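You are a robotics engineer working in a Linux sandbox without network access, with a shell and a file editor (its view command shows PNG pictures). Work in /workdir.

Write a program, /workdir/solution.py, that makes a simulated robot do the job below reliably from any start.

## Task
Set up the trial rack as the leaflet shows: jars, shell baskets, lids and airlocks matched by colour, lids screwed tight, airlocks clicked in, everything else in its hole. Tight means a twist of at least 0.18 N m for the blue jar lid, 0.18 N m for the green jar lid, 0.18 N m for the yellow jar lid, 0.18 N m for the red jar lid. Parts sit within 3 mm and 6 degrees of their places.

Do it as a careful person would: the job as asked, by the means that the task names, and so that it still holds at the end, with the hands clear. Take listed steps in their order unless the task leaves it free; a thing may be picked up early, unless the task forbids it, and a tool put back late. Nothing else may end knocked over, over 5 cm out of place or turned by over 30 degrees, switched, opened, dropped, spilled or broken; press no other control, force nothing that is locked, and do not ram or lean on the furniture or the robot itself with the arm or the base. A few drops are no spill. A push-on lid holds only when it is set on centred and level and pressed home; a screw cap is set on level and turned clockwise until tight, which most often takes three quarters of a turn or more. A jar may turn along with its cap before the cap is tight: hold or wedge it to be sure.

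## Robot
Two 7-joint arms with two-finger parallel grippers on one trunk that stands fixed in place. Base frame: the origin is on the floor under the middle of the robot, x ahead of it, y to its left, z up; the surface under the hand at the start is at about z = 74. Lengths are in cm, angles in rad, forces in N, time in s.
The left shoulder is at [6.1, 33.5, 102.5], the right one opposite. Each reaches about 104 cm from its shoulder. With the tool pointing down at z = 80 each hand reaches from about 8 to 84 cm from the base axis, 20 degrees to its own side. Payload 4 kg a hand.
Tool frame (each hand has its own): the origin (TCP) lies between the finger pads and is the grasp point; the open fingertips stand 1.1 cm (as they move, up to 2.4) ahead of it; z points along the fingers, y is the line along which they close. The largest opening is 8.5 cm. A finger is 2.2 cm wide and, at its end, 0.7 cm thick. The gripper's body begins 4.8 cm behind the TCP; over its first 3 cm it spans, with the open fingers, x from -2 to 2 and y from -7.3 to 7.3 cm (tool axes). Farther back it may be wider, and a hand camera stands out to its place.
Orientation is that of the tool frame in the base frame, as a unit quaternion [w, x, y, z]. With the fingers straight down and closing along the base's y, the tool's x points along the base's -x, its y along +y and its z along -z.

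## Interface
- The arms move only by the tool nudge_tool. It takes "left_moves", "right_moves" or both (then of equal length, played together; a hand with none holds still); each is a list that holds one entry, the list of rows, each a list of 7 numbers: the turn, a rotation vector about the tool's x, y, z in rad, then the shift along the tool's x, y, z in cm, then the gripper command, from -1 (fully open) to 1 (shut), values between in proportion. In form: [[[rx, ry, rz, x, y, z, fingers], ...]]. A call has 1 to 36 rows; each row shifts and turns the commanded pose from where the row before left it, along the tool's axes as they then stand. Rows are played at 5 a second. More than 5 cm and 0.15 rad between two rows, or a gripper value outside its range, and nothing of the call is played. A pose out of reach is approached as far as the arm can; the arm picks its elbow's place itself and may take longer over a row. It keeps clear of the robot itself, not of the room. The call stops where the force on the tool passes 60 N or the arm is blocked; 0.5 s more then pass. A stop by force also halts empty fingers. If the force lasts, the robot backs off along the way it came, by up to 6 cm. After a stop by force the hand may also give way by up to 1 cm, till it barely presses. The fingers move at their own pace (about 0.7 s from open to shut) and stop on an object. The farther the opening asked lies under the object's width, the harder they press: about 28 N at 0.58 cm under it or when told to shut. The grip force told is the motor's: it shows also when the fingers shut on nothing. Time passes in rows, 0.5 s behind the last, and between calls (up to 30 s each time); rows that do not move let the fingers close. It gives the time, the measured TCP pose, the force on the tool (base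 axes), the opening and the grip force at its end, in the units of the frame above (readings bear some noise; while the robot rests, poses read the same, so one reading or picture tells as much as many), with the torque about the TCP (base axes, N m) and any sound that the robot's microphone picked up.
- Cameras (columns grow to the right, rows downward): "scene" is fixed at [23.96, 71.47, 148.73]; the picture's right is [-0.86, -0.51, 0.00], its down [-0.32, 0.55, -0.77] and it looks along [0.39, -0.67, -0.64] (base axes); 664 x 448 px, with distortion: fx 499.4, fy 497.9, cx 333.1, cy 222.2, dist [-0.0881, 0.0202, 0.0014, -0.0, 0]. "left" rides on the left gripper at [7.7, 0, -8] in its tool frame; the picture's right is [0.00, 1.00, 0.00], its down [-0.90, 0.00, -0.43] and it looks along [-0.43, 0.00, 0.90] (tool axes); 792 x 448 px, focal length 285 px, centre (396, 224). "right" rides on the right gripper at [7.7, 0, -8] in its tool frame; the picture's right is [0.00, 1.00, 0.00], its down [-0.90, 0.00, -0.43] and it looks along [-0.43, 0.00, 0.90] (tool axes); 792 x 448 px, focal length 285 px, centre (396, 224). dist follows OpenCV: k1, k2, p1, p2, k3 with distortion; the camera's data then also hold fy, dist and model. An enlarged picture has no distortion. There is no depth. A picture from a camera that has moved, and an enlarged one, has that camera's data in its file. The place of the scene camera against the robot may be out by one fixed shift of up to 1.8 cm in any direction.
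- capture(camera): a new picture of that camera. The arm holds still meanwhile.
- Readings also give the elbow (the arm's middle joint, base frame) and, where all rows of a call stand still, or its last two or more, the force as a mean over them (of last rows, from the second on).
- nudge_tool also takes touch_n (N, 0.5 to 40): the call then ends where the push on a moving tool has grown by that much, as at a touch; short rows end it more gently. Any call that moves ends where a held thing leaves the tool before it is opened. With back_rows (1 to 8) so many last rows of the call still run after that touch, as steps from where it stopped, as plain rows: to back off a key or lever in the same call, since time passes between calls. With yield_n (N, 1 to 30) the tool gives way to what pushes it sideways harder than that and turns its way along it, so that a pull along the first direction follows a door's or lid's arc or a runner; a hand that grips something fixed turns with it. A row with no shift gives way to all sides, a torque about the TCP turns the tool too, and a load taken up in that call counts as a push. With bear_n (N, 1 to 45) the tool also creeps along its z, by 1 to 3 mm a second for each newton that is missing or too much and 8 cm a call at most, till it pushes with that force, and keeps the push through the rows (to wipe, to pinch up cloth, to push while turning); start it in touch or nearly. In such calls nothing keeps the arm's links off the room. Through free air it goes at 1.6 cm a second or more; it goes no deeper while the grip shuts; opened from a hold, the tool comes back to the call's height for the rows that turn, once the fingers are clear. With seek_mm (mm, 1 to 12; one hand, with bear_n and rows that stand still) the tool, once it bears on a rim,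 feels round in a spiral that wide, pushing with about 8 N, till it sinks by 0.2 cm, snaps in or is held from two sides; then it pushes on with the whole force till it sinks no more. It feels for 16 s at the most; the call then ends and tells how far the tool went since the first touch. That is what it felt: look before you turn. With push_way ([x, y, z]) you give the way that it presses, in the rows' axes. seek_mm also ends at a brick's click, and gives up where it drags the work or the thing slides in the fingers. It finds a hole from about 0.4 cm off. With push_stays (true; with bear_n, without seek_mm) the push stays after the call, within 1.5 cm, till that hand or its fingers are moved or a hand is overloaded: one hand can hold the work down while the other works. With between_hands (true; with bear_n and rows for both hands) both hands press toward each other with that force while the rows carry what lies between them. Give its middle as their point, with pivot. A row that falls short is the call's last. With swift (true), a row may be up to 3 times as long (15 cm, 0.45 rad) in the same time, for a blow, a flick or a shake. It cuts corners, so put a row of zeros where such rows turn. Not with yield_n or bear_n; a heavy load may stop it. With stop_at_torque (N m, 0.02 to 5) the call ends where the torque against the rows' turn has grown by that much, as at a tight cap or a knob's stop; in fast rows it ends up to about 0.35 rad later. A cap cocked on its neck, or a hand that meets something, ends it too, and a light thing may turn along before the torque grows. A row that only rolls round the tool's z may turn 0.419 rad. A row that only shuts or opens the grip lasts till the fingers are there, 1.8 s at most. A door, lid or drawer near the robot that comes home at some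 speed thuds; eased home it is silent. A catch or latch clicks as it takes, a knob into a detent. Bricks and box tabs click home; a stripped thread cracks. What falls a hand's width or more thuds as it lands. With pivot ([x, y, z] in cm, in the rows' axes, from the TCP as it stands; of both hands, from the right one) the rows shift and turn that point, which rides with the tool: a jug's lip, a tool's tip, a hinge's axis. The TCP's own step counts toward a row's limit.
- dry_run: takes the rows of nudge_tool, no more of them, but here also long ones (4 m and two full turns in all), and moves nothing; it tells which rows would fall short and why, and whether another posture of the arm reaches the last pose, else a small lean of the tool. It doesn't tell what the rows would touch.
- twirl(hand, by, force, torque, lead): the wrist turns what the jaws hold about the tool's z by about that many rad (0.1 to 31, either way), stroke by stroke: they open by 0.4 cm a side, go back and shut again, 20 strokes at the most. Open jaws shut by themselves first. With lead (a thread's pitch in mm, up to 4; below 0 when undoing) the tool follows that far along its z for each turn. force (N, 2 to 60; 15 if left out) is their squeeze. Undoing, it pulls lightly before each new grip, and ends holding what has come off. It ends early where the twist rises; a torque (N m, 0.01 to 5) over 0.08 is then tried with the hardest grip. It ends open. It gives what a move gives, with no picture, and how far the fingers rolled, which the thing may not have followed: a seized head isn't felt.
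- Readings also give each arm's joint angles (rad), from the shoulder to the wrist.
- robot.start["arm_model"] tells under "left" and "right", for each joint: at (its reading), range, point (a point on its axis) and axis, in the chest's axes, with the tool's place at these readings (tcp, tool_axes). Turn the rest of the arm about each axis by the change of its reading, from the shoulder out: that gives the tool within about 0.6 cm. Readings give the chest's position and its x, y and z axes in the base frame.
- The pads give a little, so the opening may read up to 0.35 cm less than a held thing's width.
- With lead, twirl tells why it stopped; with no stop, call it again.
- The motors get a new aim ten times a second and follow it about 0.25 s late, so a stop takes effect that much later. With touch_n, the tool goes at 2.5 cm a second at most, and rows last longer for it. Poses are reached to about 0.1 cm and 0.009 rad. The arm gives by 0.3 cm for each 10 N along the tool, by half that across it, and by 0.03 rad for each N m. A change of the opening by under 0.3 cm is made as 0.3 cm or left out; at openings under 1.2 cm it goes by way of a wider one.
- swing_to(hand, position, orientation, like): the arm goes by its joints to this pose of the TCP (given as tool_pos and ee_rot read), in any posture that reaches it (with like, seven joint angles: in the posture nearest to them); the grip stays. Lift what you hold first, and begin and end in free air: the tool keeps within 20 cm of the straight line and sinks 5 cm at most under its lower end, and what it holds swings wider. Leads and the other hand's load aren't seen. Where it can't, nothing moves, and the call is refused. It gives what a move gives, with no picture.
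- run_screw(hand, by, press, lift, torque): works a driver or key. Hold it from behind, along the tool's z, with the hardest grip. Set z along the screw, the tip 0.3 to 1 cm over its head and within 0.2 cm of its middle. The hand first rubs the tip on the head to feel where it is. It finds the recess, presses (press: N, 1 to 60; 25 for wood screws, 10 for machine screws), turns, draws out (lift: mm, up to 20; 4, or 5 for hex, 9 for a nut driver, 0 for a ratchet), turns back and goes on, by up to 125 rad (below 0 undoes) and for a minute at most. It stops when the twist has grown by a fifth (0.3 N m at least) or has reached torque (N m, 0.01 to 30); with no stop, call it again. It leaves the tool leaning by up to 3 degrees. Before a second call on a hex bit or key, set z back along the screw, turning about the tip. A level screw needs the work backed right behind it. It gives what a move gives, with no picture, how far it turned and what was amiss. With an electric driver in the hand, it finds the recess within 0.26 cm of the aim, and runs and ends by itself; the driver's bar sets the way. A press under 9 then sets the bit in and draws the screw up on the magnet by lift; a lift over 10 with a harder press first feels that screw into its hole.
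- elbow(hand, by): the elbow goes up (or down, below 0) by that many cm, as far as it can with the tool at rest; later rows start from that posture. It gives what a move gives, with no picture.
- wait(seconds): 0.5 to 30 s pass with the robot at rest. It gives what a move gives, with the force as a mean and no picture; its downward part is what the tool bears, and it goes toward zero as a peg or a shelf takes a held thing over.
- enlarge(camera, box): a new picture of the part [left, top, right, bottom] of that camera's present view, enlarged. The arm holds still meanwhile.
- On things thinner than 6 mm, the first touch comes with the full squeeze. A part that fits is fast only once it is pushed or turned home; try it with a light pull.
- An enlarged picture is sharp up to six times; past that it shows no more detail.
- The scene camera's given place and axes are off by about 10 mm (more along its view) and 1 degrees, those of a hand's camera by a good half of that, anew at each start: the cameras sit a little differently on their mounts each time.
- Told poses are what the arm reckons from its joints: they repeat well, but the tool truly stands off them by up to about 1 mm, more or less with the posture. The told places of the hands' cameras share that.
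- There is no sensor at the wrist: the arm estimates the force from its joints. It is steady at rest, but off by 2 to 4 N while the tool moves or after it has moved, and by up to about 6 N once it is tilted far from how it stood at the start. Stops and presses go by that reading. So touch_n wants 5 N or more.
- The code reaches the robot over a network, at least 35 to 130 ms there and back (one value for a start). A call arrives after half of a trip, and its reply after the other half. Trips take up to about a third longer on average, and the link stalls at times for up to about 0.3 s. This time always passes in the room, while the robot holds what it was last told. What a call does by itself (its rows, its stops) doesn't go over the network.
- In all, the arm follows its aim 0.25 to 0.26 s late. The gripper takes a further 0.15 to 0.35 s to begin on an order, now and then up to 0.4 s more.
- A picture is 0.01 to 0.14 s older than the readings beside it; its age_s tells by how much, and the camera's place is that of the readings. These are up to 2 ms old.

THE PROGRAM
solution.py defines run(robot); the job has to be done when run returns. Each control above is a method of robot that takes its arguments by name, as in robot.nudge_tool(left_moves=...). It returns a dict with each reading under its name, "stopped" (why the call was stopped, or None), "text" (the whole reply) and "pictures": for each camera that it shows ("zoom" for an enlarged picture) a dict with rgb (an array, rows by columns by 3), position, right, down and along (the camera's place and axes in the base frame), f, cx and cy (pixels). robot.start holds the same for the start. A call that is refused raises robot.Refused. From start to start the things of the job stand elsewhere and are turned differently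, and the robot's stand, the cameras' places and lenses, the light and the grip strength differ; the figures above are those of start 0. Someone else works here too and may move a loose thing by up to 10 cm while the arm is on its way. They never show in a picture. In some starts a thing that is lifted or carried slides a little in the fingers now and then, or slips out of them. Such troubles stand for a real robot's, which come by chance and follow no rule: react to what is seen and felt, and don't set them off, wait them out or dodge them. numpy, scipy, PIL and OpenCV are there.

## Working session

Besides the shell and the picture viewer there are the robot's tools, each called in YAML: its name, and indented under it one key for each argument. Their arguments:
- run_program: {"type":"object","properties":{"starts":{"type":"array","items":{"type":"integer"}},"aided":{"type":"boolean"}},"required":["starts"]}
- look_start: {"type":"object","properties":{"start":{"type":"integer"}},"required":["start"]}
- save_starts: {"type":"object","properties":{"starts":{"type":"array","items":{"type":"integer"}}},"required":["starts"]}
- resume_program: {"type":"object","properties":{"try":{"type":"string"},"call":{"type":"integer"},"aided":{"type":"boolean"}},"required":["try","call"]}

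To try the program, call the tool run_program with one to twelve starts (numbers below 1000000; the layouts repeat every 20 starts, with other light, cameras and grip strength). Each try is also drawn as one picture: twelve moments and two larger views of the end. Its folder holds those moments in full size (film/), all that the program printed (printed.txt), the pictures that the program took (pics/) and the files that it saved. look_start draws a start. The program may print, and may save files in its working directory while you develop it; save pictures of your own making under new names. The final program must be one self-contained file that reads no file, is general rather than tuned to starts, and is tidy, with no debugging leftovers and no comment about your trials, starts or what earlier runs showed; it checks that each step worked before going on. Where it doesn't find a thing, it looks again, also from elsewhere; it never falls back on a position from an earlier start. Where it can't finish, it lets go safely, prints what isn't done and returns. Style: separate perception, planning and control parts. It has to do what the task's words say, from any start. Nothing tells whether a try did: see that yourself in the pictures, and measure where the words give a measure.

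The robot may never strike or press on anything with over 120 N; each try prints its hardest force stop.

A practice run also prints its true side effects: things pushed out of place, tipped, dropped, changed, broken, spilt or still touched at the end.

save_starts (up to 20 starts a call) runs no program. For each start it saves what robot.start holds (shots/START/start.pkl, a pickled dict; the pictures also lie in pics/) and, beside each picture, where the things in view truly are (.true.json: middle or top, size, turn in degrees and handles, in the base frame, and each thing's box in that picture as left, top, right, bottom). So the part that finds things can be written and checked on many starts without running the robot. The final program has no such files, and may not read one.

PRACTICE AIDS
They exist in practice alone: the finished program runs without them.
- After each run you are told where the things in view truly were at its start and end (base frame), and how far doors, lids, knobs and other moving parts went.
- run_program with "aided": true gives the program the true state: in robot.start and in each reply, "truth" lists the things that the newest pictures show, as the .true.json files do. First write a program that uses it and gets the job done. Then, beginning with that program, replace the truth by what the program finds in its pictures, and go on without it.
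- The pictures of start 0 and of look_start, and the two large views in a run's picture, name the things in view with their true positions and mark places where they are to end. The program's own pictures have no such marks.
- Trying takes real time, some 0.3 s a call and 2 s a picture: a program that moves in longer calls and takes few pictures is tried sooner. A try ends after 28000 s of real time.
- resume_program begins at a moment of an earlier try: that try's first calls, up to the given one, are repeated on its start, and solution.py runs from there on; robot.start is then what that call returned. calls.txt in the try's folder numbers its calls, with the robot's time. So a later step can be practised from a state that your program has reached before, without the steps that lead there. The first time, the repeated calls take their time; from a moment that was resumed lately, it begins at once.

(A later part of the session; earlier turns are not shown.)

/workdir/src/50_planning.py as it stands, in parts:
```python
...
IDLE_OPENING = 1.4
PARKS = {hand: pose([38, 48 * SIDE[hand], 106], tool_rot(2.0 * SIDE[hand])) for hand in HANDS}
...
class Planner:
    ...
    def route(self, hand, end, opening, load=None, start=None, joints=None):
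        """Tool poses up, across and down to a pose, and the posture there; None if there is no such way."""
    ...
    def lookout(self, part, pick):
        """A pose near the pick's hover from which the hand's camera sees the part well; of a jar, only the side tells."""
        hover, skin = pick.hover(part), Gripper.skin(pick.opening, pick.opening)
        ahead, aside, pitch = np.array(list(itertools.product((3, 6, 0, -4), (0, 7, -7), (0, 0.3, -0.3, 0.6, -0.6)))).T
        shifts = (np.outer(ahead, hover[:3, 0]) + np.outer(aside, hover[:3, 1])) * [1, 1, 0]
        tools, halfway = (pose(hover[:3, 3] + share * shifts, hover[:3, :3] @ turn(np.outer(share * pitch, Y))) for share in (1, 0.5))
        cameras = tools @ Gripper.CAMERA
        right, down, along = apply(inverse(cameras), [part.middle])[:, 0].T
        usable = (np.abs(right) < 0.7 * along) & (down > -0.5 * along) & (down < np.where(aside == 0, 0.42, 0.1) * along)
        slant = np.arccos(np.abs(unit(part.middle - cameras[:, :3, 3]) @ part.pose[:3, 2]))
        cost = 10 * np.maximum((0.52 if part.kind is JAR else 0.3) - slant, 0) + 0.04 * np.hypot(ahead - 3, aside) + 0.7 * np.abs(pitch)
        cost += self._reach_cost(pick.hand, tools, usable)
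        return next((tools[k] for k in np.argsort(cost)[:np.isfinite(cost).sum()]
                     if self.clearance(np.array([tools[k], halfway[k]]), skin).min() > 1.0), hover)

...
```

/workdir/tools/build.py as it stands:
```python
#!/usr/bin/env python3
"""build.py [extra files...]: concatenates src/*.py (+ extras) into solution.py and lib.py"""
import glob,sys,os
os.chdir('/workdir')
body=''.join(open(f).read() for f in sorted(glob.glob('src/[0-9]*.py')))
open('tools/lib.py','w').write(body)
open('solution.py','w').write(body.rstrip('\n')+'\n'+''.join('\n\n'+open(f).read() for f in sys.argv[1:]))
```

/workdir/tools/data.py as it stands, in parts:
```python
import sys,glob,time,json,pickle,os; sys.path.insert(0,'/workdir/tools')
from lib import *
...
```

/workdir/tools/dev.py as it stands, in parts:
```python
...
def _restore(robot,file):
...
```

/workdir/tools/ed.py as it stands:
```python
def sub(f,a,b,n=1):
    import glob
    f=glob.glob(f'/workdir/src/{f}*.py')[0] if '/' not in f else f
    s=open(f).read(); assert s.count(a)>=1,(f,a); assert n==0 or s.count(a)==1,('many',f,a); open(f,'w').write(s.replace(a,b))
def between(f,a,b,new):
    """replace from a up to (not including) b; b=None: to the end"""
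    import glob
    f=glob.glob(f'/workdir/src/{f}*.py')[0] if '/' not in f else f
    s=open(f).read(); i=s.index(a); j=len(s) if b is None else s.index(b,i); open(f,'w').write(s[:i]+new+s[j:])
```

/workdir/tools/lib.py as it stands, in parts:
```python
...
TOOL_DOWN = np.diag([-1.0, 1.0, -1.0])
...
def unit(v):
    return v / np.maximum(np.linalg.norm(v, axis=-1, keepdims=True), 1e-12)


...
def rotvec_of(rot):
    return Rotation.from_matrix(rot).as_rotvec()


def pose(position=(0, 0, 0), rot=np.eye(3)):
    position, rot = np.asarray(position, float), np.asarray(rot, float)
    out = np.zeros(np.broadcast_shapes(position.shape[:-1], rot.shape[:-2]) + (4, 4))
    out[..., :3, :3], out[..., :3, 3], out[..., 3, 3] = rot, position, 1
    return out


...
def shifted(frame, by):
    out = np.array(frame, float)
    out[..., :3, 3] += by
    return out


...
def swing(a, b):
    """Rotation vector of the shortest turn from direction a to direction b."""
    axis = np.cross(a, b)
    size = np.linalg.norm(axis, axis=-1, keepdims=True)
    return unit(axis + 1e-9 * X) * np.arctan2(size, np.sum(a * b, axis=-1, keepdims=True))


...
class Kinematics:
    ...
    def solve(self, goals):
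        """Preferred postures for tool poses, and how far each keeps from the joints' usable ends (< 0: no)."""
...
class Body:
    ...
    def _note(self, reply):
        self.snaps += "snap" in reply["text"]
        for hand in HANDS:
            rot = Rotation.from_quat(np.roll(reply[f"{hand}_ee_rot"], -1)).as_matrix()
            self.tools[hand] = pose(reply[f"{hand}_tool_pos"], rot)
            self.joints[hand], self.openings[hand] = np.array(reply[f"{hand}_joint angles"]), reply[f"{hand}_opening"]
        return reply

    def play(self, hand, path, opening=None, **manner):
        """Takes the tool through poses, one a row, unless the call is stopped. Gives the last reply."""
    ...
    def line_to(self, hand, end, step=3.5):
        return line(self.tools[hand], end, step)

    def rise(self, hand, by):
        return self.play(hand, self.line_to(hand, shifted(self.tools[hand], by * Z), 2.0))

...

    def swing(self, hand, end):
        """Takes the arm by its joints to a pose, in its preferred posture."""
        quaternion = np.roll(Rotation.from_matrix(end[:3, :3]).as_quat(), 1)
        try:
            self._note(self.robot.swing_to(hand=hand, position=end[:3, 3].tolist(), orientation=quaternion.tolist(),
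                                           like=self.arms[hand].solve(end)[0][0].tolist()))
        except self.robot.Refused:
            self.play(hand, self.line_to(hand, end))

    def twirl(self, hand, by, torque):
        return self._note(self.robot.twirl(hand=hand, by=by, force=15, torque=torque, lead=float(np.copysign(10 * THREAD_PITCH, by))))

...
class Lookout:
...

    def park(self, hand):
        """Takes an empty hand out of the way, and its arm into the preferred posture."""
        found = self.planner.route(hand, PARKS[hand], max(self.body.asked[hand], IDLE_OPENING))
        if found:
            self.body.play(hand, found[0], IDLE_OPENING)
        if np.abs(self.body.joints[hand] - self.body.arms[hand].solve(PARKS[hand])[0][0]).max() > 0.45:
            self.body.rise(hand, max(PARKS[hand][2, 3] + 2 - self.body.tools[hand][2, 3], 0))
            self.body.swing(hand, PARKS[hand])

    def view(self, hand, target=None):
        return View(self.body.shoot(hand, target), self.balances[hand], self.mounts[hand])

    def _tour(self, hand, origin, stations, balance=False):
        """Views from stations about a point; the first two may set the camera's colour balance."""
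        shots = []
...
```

```bash
cd /workdir; awk -F'[][ ]' '$2>=391 && $2<=430' runs/021_start81/dev.txt | cut -c1-260; sed -n 405,432p runs/021_start81/calls.txt | cut -c1-200; echo; awk -F'[][ ]' '$2>=466 && $2<=500' runs/021_start93/dev.txt | cut -c1-260
```

```text
[391 1122s] MOVE 3.5s ('blue airlock [ 65.29 -22.14  76.31] tilt88.8 yaw56 truth[ 65.3 -22.2  76.3] tilt88 yaw-46.0', 'right', 'cost 5.1 tilt 90', 5.2, 3.9, 'seat')
[393 1131s]   refit 1 sup 0.95 n76 share 0.92 [-0.12 -0.05  0.    0.69 -0.62  0.32] blue airlock [ 65.17 -22.19  76.31] tilt87.9 yaw56 truth[ 65.3 -22.2  76.3] tilt88 yaw-46.0 over inf
[396 1139s]   took 3.01
[400 1150s]   anchor right none
[400 1150s]   anchor left [ 0.06 -0.03 -0.03  0.01  0.01  0.07]
[400 1150s]   held 2 sup 0.77 in tool [ 0.14  0.05 -0.07  0.01 -0.37 -1.8 ] blue airlock [61.93 12.75 91.71] tilt2.1 yaw15 truth[61.9 12.7 91.7] tilt2 yaw-163.0
[402 1157s]   call nudge_tool right {'touch_n': 6.0} [60.38, 12.75, 90.36] F [-1.6, -4.4, 4.2] T [0.35, 0.49, 0.76] o 3.01 ['touch']
[402 1157s]   touch gap -0.00
[403 1159s]   call nudge_tool right {'bear_n': 25} [60.39, 12.73, 90.2] F [-4.1, -5.8, 23.8] T [0.21, 0.2, 0.77] o 3.01 ['heard: snap']
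[404 1160s]   call nudge_tool right {'bear_n': 5.0} [60.42, 12.74, 90.24] F [-1.1, -3.7, 5.0] T [0.33, 0.02, 0.62] o 3.01 []
[404 1160s]   bear 25 {} gap -0.12
[408 1163s]   anchor right none
[408 1163s]   anchor left [ 0.06 -0.01 -0.03  0.03  0.01  0.07]
[408 1163s]   refit 2 sup 0.93 n86 share 0.95 [ 0.01 -0.   -0.07  0.84  0.12 -0.  ] blue airlock [61.92 12.83 88.35] tilt0.8 yaw15 truth[61.9 12.8 88.4] tilt0 yaw-163.0 over -0.07
[412 1176s] MOVE 0.3s ('funnel [38.47  1.55 77.78] tilt0.0 yaw92 truth[38.6  1.5 77.8] tilt0 yaw-159.0', 'left', 'cost 0.0 tilt 0', 5.25, 6.8, 'seat')
[414 1181s]   refit 1 sup 0.94 n118 share 0.99 [ 0.16  0.07 -0.01  0.05 -0.06 -0.01] funnel [38.62  1.61 77.77] tilt0.0 yaw92 truth[38.6  1.5 77.8] tilt0 yaw-159.0 over inf
[417 1188s]   took 5.15
[418 1191s]   NO WATCHER
[419 1191s]   anchor left [ 0.02 -0.03 -0.06 -0.01 -0.03  0.04]
[419 1191s]   held 1 sup 0.90 in tool [ 0.09  0.1  -0.05 -1.63  0.18  0.01] funnel [54.39  4.51 82.89] tilt1.6 yaw90 truth[54.4  4.5 82.9] tilt2 yaw-161.0
[421 1197s]   call nudge_tool left {'touch_n': 6.0} [54.64, 4.68, 82.26] F [0.8, -1.1, -0.9] T [0.16, -0.11, -0.1] o 5.15 ['touch']
[421 1197s]   touch gap -0.07
[424 1200s]   anchor left [ 0.   -0.01 -0.04 -0.05 -0.01  0.03]
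[424 1200s]   refit 1 sup 0.96 n109 share 0.99 [-0.03  0.01 -0.05 -0.26  0.33 -0.  ] funnel [54.47  4.58 78.77] tilt0.5 yaw90 truth[54.5  4.5 78.8] tilt0 yaw-161.0 over -0.05
[425 1204s] MOVE 104.6s None
[425 1204s] MISHAP there is no way to take up the bottle
405 1161.3 s nudge_tool
406 1162.7 s nudge_tool
407 1162.7 s capture
408 1162.8 s enlarge
409 1167.4 s nudge_tool
410 1173.8 s nudge_tool
411 1174.9 s nudge_tool
412 1175.8 s nudge_tool
413 1181.3 s nudge_tool
414 1181.4 s capture
415 1182.4 s nudge_tool
416 1185.8 s nudge_tool
417 1187.5 s nudge_tool
418 1190.6 s nudge_tool
419 1191.9 s capture
420 1193.5 s nudge_tool
421 1197.4 s nudge_tool
422 1198.4 s nudge_tool
423 1199.5 s nudge_tool
424 1199.6 s capture
425 1204.4 s nudge_tool
426 1235.1 s nudge_tool
427 1236.1 s nudge_tool
428 1249.3 s swing_to
429 1250.9 s nudge_tool
430 1255.3 s nudge_tool
431 1255.4 s capture
432 1257.6 s nudge_tool

[466 1262s] MOVE 31.8s ('green airlock [71.07 49.05 75.23] tilt89.7 yaw4 truth[70.9 48.8 75.4] tilt88 yaw-90.0', 'left', 'cost 4.4 tilt 90', 5.2, 4.6, 'REST [47.95 38.   76.4 ] [0. 1. 0.]')
[468 1296s]   refit 1 sup 0.90 n78 share 0.67 [-0.2  -0.18  0.08  0.05 -2.23 -1.29] green airlock [70.86 48.87 75.28] tilt87.6 yaw3 truth[70.9 48.8 75.4] tilt88 yaw-90.0 over inf
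[471 1304s]   took 2.96
[473 1309s]   anchor left none
[473 1309s]   held 1 sup 0.91 in tool [-0.03  0.11 -0.23  2.62  0.18 -1.4 ] green airlock [48.04 41.12 78.71] tilt89.8 yaw73 truth[48.1 41.1 78.7] tilt90 yaw2.0
[475 1313s]   call nudge_tool left {'touch_n': 6.0} [47.93, 43.21, 77.68] F [-0.6, 0.6, 1.3] T [-0.18, 0.08, -0.07] o 2.96 ['touch']
[475 1313s]   touch gap -0.02
[478 1316s]   anchor left none
[478 1316s]   refit 1 sup 0.88 n77 share 0.86 [-0.07  0.03 -0.1   2.07 -0.02 -0.56] green airlock [47.88 41.13 76.3 ] tilt88.0 yaw72 truth[47.9 41.1 76.3] tilt88 yaw-2.0 over inf
[481 1324s] MOVE 1.9s ('green airlock [47.88 41.13 76.3 ] tilt88.0 yaw72 truth[47.9 41.1 76.3] tilt88 yaw-2.0', 'left', 'cost 2.0 tilt 30', 5.2, 4.6, 'seat')
[483 1330s]   refit 1 sup 0.87 n75 share 0.94 [-0.05  0.02  0.05  0.96 -0.01  0.02] green airlock [47.83 41.14 76.33] tilt87.0 yaw72 truth[47.9 41.1 76.3] tilt88 yaw-2.0 over inf
[486 1338s]   took 2.96
[487 1343s]   NO WATCHER
[488 1343s]   anchor left [ 0.02 -0.06  0.09 -0.07  0.07 -0.03]
[488 1343s]   held 1 sup 0.88 in tool [-0.09  0.    0.12  0.52  0.16 -0.3 ] green airlock [57.15  9.49 91.34] tilt0.5 yaw60 truth[57.1  9.4 91.2] tilt1 yaw-62.0
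[490 1347s]   call nudge_tool left {'touch_n': 6.0} [56.55, 8.54, 92.04] F [-0.7, 0.5, 1.0] T [-0.26, 0.26, -0.06] o 2.96 ['touch']
[490 1347s]   touch gap 0.20
[491 1349s]   call nudge_tool left {'bear_n': 25} [56.69, 8.47, 91.85] F [-3.7, 0.9, 24.9] T [0.0, 0.4, 0.13] o 2.93 ['heard: snap']
[492 1350s]   call nudge_tool left {'bear_n': 5.0} [56.65, 8.52, 91.86] F [0.6, -0.2, 4.8] T [-0.3, 0.07, 0.02] o 2.93 []
[492 1350s]   bear 25 {} gap 0.02
[495 1353s]   anchor left [-0.01 -0.01  0.06 -0.03  0.05 -0.02]
[495 1353s]   refit 1 sup 0.89 n52 share 0.93 [ 0.04 -0.02 -0.02 -0.35 -0.13 -0.  ] green airlock [57.03  9.37 88.41] tilt0.3 yaw60 truth[57.   9.3 88.4] tilt0 yaw-62.0 over -0.02
[498 1361s] MOVE 0.3s ('funnel [33.96  5.97 77.78] tilt0.0 yaw62 truth[34.   5.9 77.8] tilt0 yaw-3.0', 'left', 'cost 0.0 tilt 0', 5.25, 6.8, 'seat')
[500 1367s]   refit 1 sup 0.95 n118 share 1.00 [ 0.06  0.07 -0.02 -0.01 -0.    0.  ] funnel [34.01  6.03 77.77] tilt0.0 yaw62 truth[34.   5.9 77.8] tilt0 yaw-3.0 over inf
```

```bash
cd /workdir; cat tools/ed.py; cat tools/stop.py; cat > tools/r_swing.py <<'EOF'
def resumed(robot):
    job=_restore(robot,'/workdir/runs/021_start81/state_391.pkl'); b=job.body; h='right'
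    print('tool',b.tools[h][:3,3],rotvec_of(b.tools[h][:3,:3]@TOOL_DOWN.T),'joints',b.joints[h],'pref',b.arms[h].solve(PARKS[h])[0][0])
    print('left',b.tools['left'][:3,3],b.joints['left'])
    def sw(end):
        q=np.roll(Rotation.from_matrix(end[:3,:3]).as_quat(),1)
        try:
            r=b._note(robot.swing_to(hand=h,position=end[:3,3].tolist(),orientation=q.tolist(),like=b.arms[h].solve(end)[0][0].tolist()))
            print('ok',end[:3,3],b.joints[h]); return True
        except robot.Refused as e:
            print('refused',end[:3,3],e); return False
    for end in (PARKS[h],shifted(PARKS[h],2*Z),shifted(PARKS[h],8*Z),shifted(PARKS[h],[10,0,8])):
        if sw(end): break
EOF
python3 tools/build.py tools/dev.py tools/r_swing.py
```

```text
def sub(f,a,b,n=1):
    import glob
    f=glob.glob(f'/workdir/src/{f}*.py')[0] if '/' not in f else f
    s=open(f).read(); assert s.count(a)>=1,(f,a); assert n==0 or s.count(a)==1,('many',f,a); open(f,'w').write(s.replace(a,b))
def between(f,a,b,new):
    """replace from a up to (not including) b; b=None: to the end"""
    import glob
    f=glob.glob(f'/workdir/src/{f}*.py')[0] if '/' not in f else f
    s=open(f).read(); i=s.index(a); j=len(s) if b is None else s.index(b,i); open(f,'w').write(s[:i]+new+s[j:])
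# smoke test: end after the first piece of work
_due=Job.due
Job.due=lambda job:[] if sum(job.attempts.values())>=1 and not job.handler.load else _due(job)
Lookout.survey=(lambda f:lambda s,views=None:views and f(s,views))(Lookout.survey)
```

resume_program:
  try: "021_start81"
  call: 411

```text
start 81: the program ran to its end; ended at 1191 s after 2 calls; force stops 0; side effects: none; picture: runs/022_start81/film.png
truly, at the start (base frame, cm): blue trial jar middle [65.3, -22.6, 78.9], turned 83.0 degrees; blue shell basket middle [57.1, 43.5, 78.5], turned 39.0 degrees; green trial jar middle [65.9, 22.5, 78.9], turned -152.0 degrees; green shell basket middle [55.0, -31.0, 78.5], turned -90.0 degrees; yellow trial jar middle [73.2, 32.0, 78.2], turned 89.0 degrees; yellow shell basket middle [54.5, -23.0, 78.5], turned -90.0 degrees; red trial jar middle [63.0, -31.0, 78.9], turned -90.0 degrees; red shell basket middle [55.9, 35.9, 78.5], turned -119.0 degrees; small vinegar bottle middle [51.6, -41.6, 79.6], turned -28.0 degrees; small pink funnel middle [38.6, 1.5, 77.8], turned -159.0 degrees; dosing cup middle [37.8, 10.5, 77.2], turned -122.0 degrees; batch marker middle [44.0, 4.0, 77.9], turned -90.0 degrees; blue jar lid middle [43.7, 29.2, 76.8], turned 156.0 degrees; blue airlock middle [63.0, -39.0, 78.0], turned -90.0 degrees; green jar lid middle [41.8, -15.0, 76.8], turned -5.0 degrees; green airlock middle [63.0, 39.0, 78.0], turned -90.0 degrees
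truly, at the end (base frame, cm): blue trial jar middle [62.0, 12.8, 79.7], turned 90.0 degrees; blue shell basket middle [61.9, 12.8, 81.5], turned 37.0 degrees; green trial jar middle [62.0, 4.2, 79.7], turned 179.0 degrees; green shell basket middle [62.0, 4.3, 81.5], turned -92.0 degrees; yellow trial jar middle [62.0, -4.3, 79.7], turned 89.0 degrees; yellow shell basket middle [61.9, -4.2, 81.5], turned -85.0 degrees; red trial jar middle [62.0, -12.8, 79.7], turned -91.0 degrees; red shell basket middle [61.9, -12.8, 81.5], turned -116.0 degrees; small vinegar bottle middle [51.6, -41.6, 79.6], turned -28.0 degrees; small pink funnel middle [38.6, 1.5, 77.8], turned -159.0 degrees; dosing cup middle [37.8, 10.5, 77.2], turned -122.0 degrees; batch marker middle [44.0, 4.0, 77.9], turned -90.0 degrees; blue jar lid middle [62.0, 12.8, 84.4], turned -28.0 degrees; green jar lid middle [62.0, 4.2, 84.4], turned 167.0 degrees; green airlock middle [62.0, 4.2, 88.4], turned -95.0 degrees; yellow jar lid middle [62.0, -4.3, 84.4], turned 99.0 degrees
tool [ 37.91 -47.95 108.04] [ 0.01 -0.   -2.  ] joints [ 0.73  0.34  1.59  1.67  2.8  -1.48 -1.11] pref [-0.96  0.15 -0.6   1.68  0.09  1.34  1.48]
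left [ 38.09  48.06 106.02] [-0.79  0.14 -0.4   1.68  0.06  1.34  1.52]
refused [ 38. -48. 106.] it found no way there; nothing moved
ok [ 38. -48. 108.] [-0.97  0.14 -0.61  1.62  0.08  1.41  1.49]
```

```bash
cd /workdir; cat > /tmp/e1.py <<'EOF'
import sys; sys.path.insert(0,'/workdir/tools')
from ed import *
sub('50',"slant = np.arccos(np.abs(unit(part.middle - cameras[:, :3, 3]) @ part.pose[:3, 2]))","slant = np.arccos(np.abs(unit(part.middle - cameras[:, :3, 3]) @ part.pose[:3, 2]).clip(0, 1))")
between('60',"    def swing(self, hand, end):","    def twirl(",'''    def swing(self, hand, end):
        """Takes the arm by its joints to a pose, in its preferred posture. Tells whether there was such a way."""
        quaternion = np.roll(Rotation.from_matrix(end[:3, :3]).as_quat(), 1)
        try:
            self._note(self.robot.swing_to(hand=hand, position=end[:3, 3].tolist(), orientation=quaternion.tolist(),
                                           like=self.arms[hand].solve(end)[0][0].tolist()))
        except self.robot.Refused:
            return False
        return True

''')
between('60',"    def park(self, hand):","    def view(",'''    def park(self, hand):
        """Takes an empty hand out of the way, and its arm into the preferred posture."""
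        body, found = self.body, self.planner.route(hand, PARKS[hand], max(self.body.asked[hand], IDLE_OPENING))
        if found:
            body.play(hand, found[0], IDLE_OPENING)
        if np.abs(body.joints[hand] - body.arms[hand].solve(PARKS[hand])[0][0]).max() < 0.45:
            return
        for end in (shifted(PARKS[hand], lift * Z) for lift in (2, 4, 7)):
            body.rise(hand, max(end[2, 3] - body.tools[hand][2, 3], 0))
            if body.swing(hand, end):
                return
            body.play(hand, body.line_to(hand, end))

''')
EOF
python3 /tmp/e1.py; awk 'length>125 {print FILENAME": "FNR": "length}' src/*.py | wc -l; awk 'length>130 {print FILENAME": "FNR": "length}' src/*.py | wc -l;  awk 'length>120 {print FILENAME": "FNR": "length}' src/*.py | wc -l; which black pycodestyle flake8 pylint 2>/dev/null
```

```text
38
22
75
```

```bash
cd /workdir; awk 'length>120 {print substr(FILENAME,5,2)":"FNR": "$0}' src/*.py
```

```text
20:37:             sides.append(Edges(middle + out * abs(out[:2] @ half) + np.outer(places, along), np.tile(along, (len(places), 1)),
20:114:         return self.CELL * (ndimage.distance_transform_edt(1 - inside) - ndimage.distance_transform_edt(inside) + inside)
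20:137:                     crease = (way > 0) & ((np.sum(self.normals[face] * self.normals[other], 1) < 0.5) | (ring in self.lines))
20:187:     (2.2, 2.2, 0.88, 0, GLASS), (2.5, 2.5, 1.18, 0.3, GLASS), (2.52, 2.52, 1.2, 2.8, OWN), (2.52, 2.52, 1.2, 5.6, GLASS),
20:189:     grips=(Grip(4.7, 1.3, 5.0, 0, FLATS), Grip(5.2, 0.8, 5.0, 0.4, FLATS), Grip(7.2, 0.8, 4.3, 1.5), Grip(7.7, 0.8, 4.3, 2),
20:215:     (0.22, 2.13, 0.09, 0, CREAM), (0.3, 2.21, 0.17, 0.08, CREAM), (0.3, 2.21, 0.17, 5.92, OWN), (0.22, 2.13, 0.09, 6.0, OWN)),
20:245:         self.borders = Edges(front.points @ upright + self.HEIGHT / 2 * Z, front.along @ upright, front.inward @ upright,
20:297:         on_board = np.all((points[..., :2] > cls.BOARD_CORNERS[0, :2]) & (points[..., :2] < cls.BOARD_CORNERS[1, :2]), -1)
30:40:                                 (BLUE, BLACK, 0.2), (GREEN, BLACK, 0), (RED, BLACK, 0), (YELLOW, AMBER, 0.5), (AMBER, YELLOW, 0.3), (AMBER, WOOD, -0.25), (ORANGE, WOOD, -0.5),
30:58:     """A picture of a hand's camera, with that camera's told pose, the tool's, and sets of points around the robot's parts."""
30:89:         mask = cv2.polylines(cv2.fillConvexPoly(np.zeros_like(self.labels), outline, 1), [outline], True, 1, 2 * margin) > 0
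30:119:         return tuple(np.clip(pixels[..., 1 - k] + 0.5, 0, size - 1).astype(np.intp) for k, size in enumerate(self.labels.shape))
30:202:     edges = Edges(apply(thing.pose, edges.points), edges.along @ rot.T, edges.inward @ rot.T, thing.paints(edges.paints))
30:221:     along, inward = (view.project(edges.points + 0.01 * unit(way)) - view.project(edges.points) for way in (edges.along, edges.inward))
30:227:     """A function that tells how well the steps in the pictures bear out each of a stack of poses near the thing's own."""
30:233:             at, across = view.project(apply(poses @ inverse(thing.pose), edges.points)), 2 * picture_normals(edges, view)
30:254:     colours = sum(cv2.remap(view.rgb, grid + k * side, None, cv2.INTER_CUBIC).astype(np.float32) for k in (-1, 0, 1)) / 3
30:322:     grid = np.array(list(itertools.product(np.arange(35, 86, 1.2), np.arange(-36, 37, 2.0), np.arange(-0.6, 0.61, 0.1))))
30:340:     place, evidence = fit_edges(rack, [view], [other for other in blockers if other.kind], spread(0.15, 0.002), (6, 4, 3, 2))
30:362:                 link[:, first:first + 6] = -np.block([[rot, np.cross(rot.T, rack.middle - camera[:3, 3]).T], [0 * rot, rot]])
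30:396:                 view.blank(apply(self.rack.pose, pocket + corners), 2, only=[COLOUR_LABEL[colour], ROSY, ORANGE, AMBER, WHITE])
30:415:             patches = cv2.morphologyEx((LIKELIHOOD[label] > 0.4)[view.labels].astype(np.uint8), cv2.MORPH_OPEN, np.ones((2, 2)))
30:418:         return ndimage.gaussian_filter(np.where(hits >= min(2, len(self.views)), hits / (hits + 1.5 * misses + 1), 0), 0.7)
30:443:         thing = thing.at(climb_colours(thing, thing.pose[None], self._views_at(thing.middle), scatter, 4, self.rng, settle, 80)[0])
30:444:         variants = [each for each in (thing, thing.reversed()) if each.pose[2, 2] > -0.45] if thing.kind.reversed_about else [thing]
30:445:         return [each.at(fit_edges(each, nearest_views(self.views, thing.middle), self.known, spread(0.5, 0.15))[0]) for each in variants]
30:448:         """Support for a pose by edges and colours, and the pose itself, stood exactly on the floor if that fits as well."""
30:453:         likely = np.interp(angle_between(place[:3, 2], Z), [0, 0.02, 0.35, 0.6, 1.1, 1.35, 1.9, np.pi], [1.15, 1, 1, 0.6, 0.6, 1, 1, 0.85])
30:454:         return merit * likely * (evidence.support > 0.68 and merit > 0.45), right_way_round(thing.at(place), views, self.known, 1.0)
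30:457:         guesses = sorted((guess for thing in things for guess in self._guesses(thing, spot)), key=lambda guess: -guess[0])
30:501:     return sorted((view for view in views if view.shows(point)), key=lambda view: np.linalg.norm(view.eye - point))[:count]
30:522:         inner, outer = (view.rgb[view.index(view.project(edges.points) + offset * across)] + 4.0 for offset in (-0.3, 0.1))
30:542:             level, level_evidence = fit_edges(thing.at(level), views, blockers, spread(0.3, 0.0005, 0.04, 0.15), (3, 2, 2))
30:549:     """A held part's pose and the support for it. It may have slid or swivelled between the pads, and sit a little askew."""
30:550:     slip, play, back = np.array([1, 0, 1, 0, 0.25, 0]), np.array([0, 0.03, 0, thing.kind.askew, 0, thing.kind.askew]), inverse(tool)
30:553:     link = np.block([[np.eye(3), np.cross(np.eye(3), thing.middle - apply(thing.pose, [pivot])[0]).T], [np.zeros((3, 3)), np.eye(3)]])
30:555:     coloured, _ = climb_colours(thing, moved(thing.pose, rng.normal(size=(500, 6)) * 0.9 * slip, pivot), views, 0.4 * slip, 5, rng)
30:559:         outlined, _ = climb(outline_scorer(thing.at(guess), views, blockers), tries, pivot, 0.2 * slip + 1.5 * play, 4, rng, None, 500)
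30:563:         seen, ends = [edge_evidence(thing.at(place), view, blockers, 2) for view in views], [0 * Z, thing.model.height * Z]
30:586:         self.fixtures = [Thing("fixture", shape, pose=place @ pose([*at, Rack.BOARD - Rack.TOP])) for at, shape in Rack.FIXTURES]
30:596:         return next((other for other in self.parts if other.kind is STANDS_ON.get(part.kind) and other.colour == part.colour), None)
30:611:         in_line = np.linalg.norm(apply(local, [part.model.middle])[0, :2]) < 0.3 and angle_between(local[:3, 2], Z) < 0.09
30:633:         outlined, _ = climb(outline_scorer(part, views, others), tries, part.model.middle, 0.7 * doubt, 3, self.rng, None, 300)
30:650:             if (evidence.expected > 30 and evidence.support < 0.5 and share < 0.7) or (share < 0.3 and evidence.fitting < 50):
30:652:             elif len(seen_in) > 2 and evidence.support > 0.75 and np.linalg.norm(part.at(place).middle - part.middle) > 0.3:
30:671:             usual = [self.seat(part)] * (part in self.handled) + [self.rack.pose @ pose(Rack.MARKER_STAND)] * (part.kind is MARKER)
30:673:         found = finder.search([part for part in missing if part.pose is None], centre + [-30, -68, -4.3], centre + [28, 68, 8])
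40:39:         return np.hstack([np.linspace(points[:, 3], points[:, 5], 5, axis=1), apply(tools, np.outer(np.arange(5), -7.5 * Z))])
50:54:         """The tool's pose over the part. From there it comes down as steeply as it can with the part between its pads."""
50:70:     """A way to turn a lid: the tool's poses along one clockwise stroke. An upright tool can leave strokes to the wrist."""
50:89:     TILTS = np.radians([0, 10, -10, 20, -20, 30, -30, 40, -40, 50, -50, 62, -62, 75, -75, 90, -90, 105, -105, 120, -120, 135, -135])
50:106:             room = np.minimum(room, self.scene.leaflet.model.distance(apply(inverse(self.scene.leaflet.pose), points)) - 0.4)
50:124:         """For each posture, the room that the arm has to spare towards the other arm, and its wrist towards the trunk."""
50:169:         tries = sorted(itertools.product(np.arange(0, 16, 2.0), np.arange(0, 0.9, 0.15)), key=lambda t: t[0] + 15 * t[1])
50:170:         tools = np.array([pose(tool[:3, 3] + shift * inward, turn(SIDE[hand] * yaw * Z) @ tool[:3, :3]) for shift, yaw in tries])
50:174:         """A pose near the pick's hover from which the hand's camera sees the part well; of a jar, only the side tells."""
50:178:         tools, halfway = (pose(hover[:3, 3] + share * shifts, hover[:3, :3] @ turn(np.outer(share * pitch, Y))) for share in (1, 0.5))
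50:181:         usable = (np.abs(right) < 0.7 * along) & (down > -0.5 * along) & (down < np.where(aside == 0, 0.42, 0.1) * along)
50:183:         cost = 10 * np.maximum((0.52 if part.kind is JAR else 0.3) - slant, 0) + 0.04 * np.hypot(ahead - 3, aside) + 0.7 * np.abs(pitch)
50:194:         eyes = target + distance[:, None] * (level * np.cos(elevation + steeper)[:, None] + np.outer(np.sin(elevation + steeper), Z))
50:228:         allowed[allowed] = np.all(part.model.distance(apply(frames[allowed], points)) > np.where(spare > 0, 0.18, -0.13), axis=1)
50:233:         take_cost[allowed] = tightness_cost(self._way_clearance(takes[allowed], ways[allowed], Gripper.skin(opening, grip.width), part))
50:244:             taking = take_cost + self._reach_cost(hand, lifted, np.isfinite(take_cost) & np.isfinite(release_cost).any())
50:256:         return [pick for then, pick in self.setbacks if then.name == part.name and np.linalg.norm(then.middle - part.middle) < 1.5]
50:265:                           for gap, narrow in ((0.8, 0), (0.45, 0.3)) for tilt in self.TILTS), key=lambda option: option[0])
50:303:         grid = np.array(list(itertools.product(np.arange(-16, 4.1, 2), np.arange(-36, 36.1, 2), [Rack.BOARD - Rack.TOP])))
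50:341:         """The easiest move of one of the parts to its seat; else one to a resting place, of a part or of its neighbour."""
50:369:                 if coming and self.body.arms[screwing.pick.hand].follow(coming[1], lid.pose @ screwing.stroke) is not None:
60:70:         return self._note(self.robot.twirl(hand=hand, by=by, force=15, torque=torque, lead=float(np.copysign(10 * THREAD_PITCH, by))))
60:85:         told = pose(picture["position"], Rotation.from_matrix(np.transpose([picture[way] for way in ("right", "down", "along")])).as_matrix())
60:109:     ROUNDS = (((-12, 18, 5, 0), (-1, 19, 10, 15), (-3, 40, 25, 5), (-18, 38, 60, -10), (-4, 28, 100, -25), (0, 20, 175, -10)),
60:207:         lost = scene.revise([view], [other for other in scene.located() if other is not part and not scene.is_engaged(other)
60:268:         place, support = fit_held(self.load.at(own.tool), own.tool, [own.variant(own.all_labels), *others], solids, self.scene.rng)
60:384:         """Turns the lid stroke by stroke with a leaning tool, till the twist rises, and does so at once in the next stroke."""
70:24:         open_parts = [part for part in undone if self.attempts[part] < self.MAX_ATTEMPTS and self.scene.below(part) not in undone]
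```

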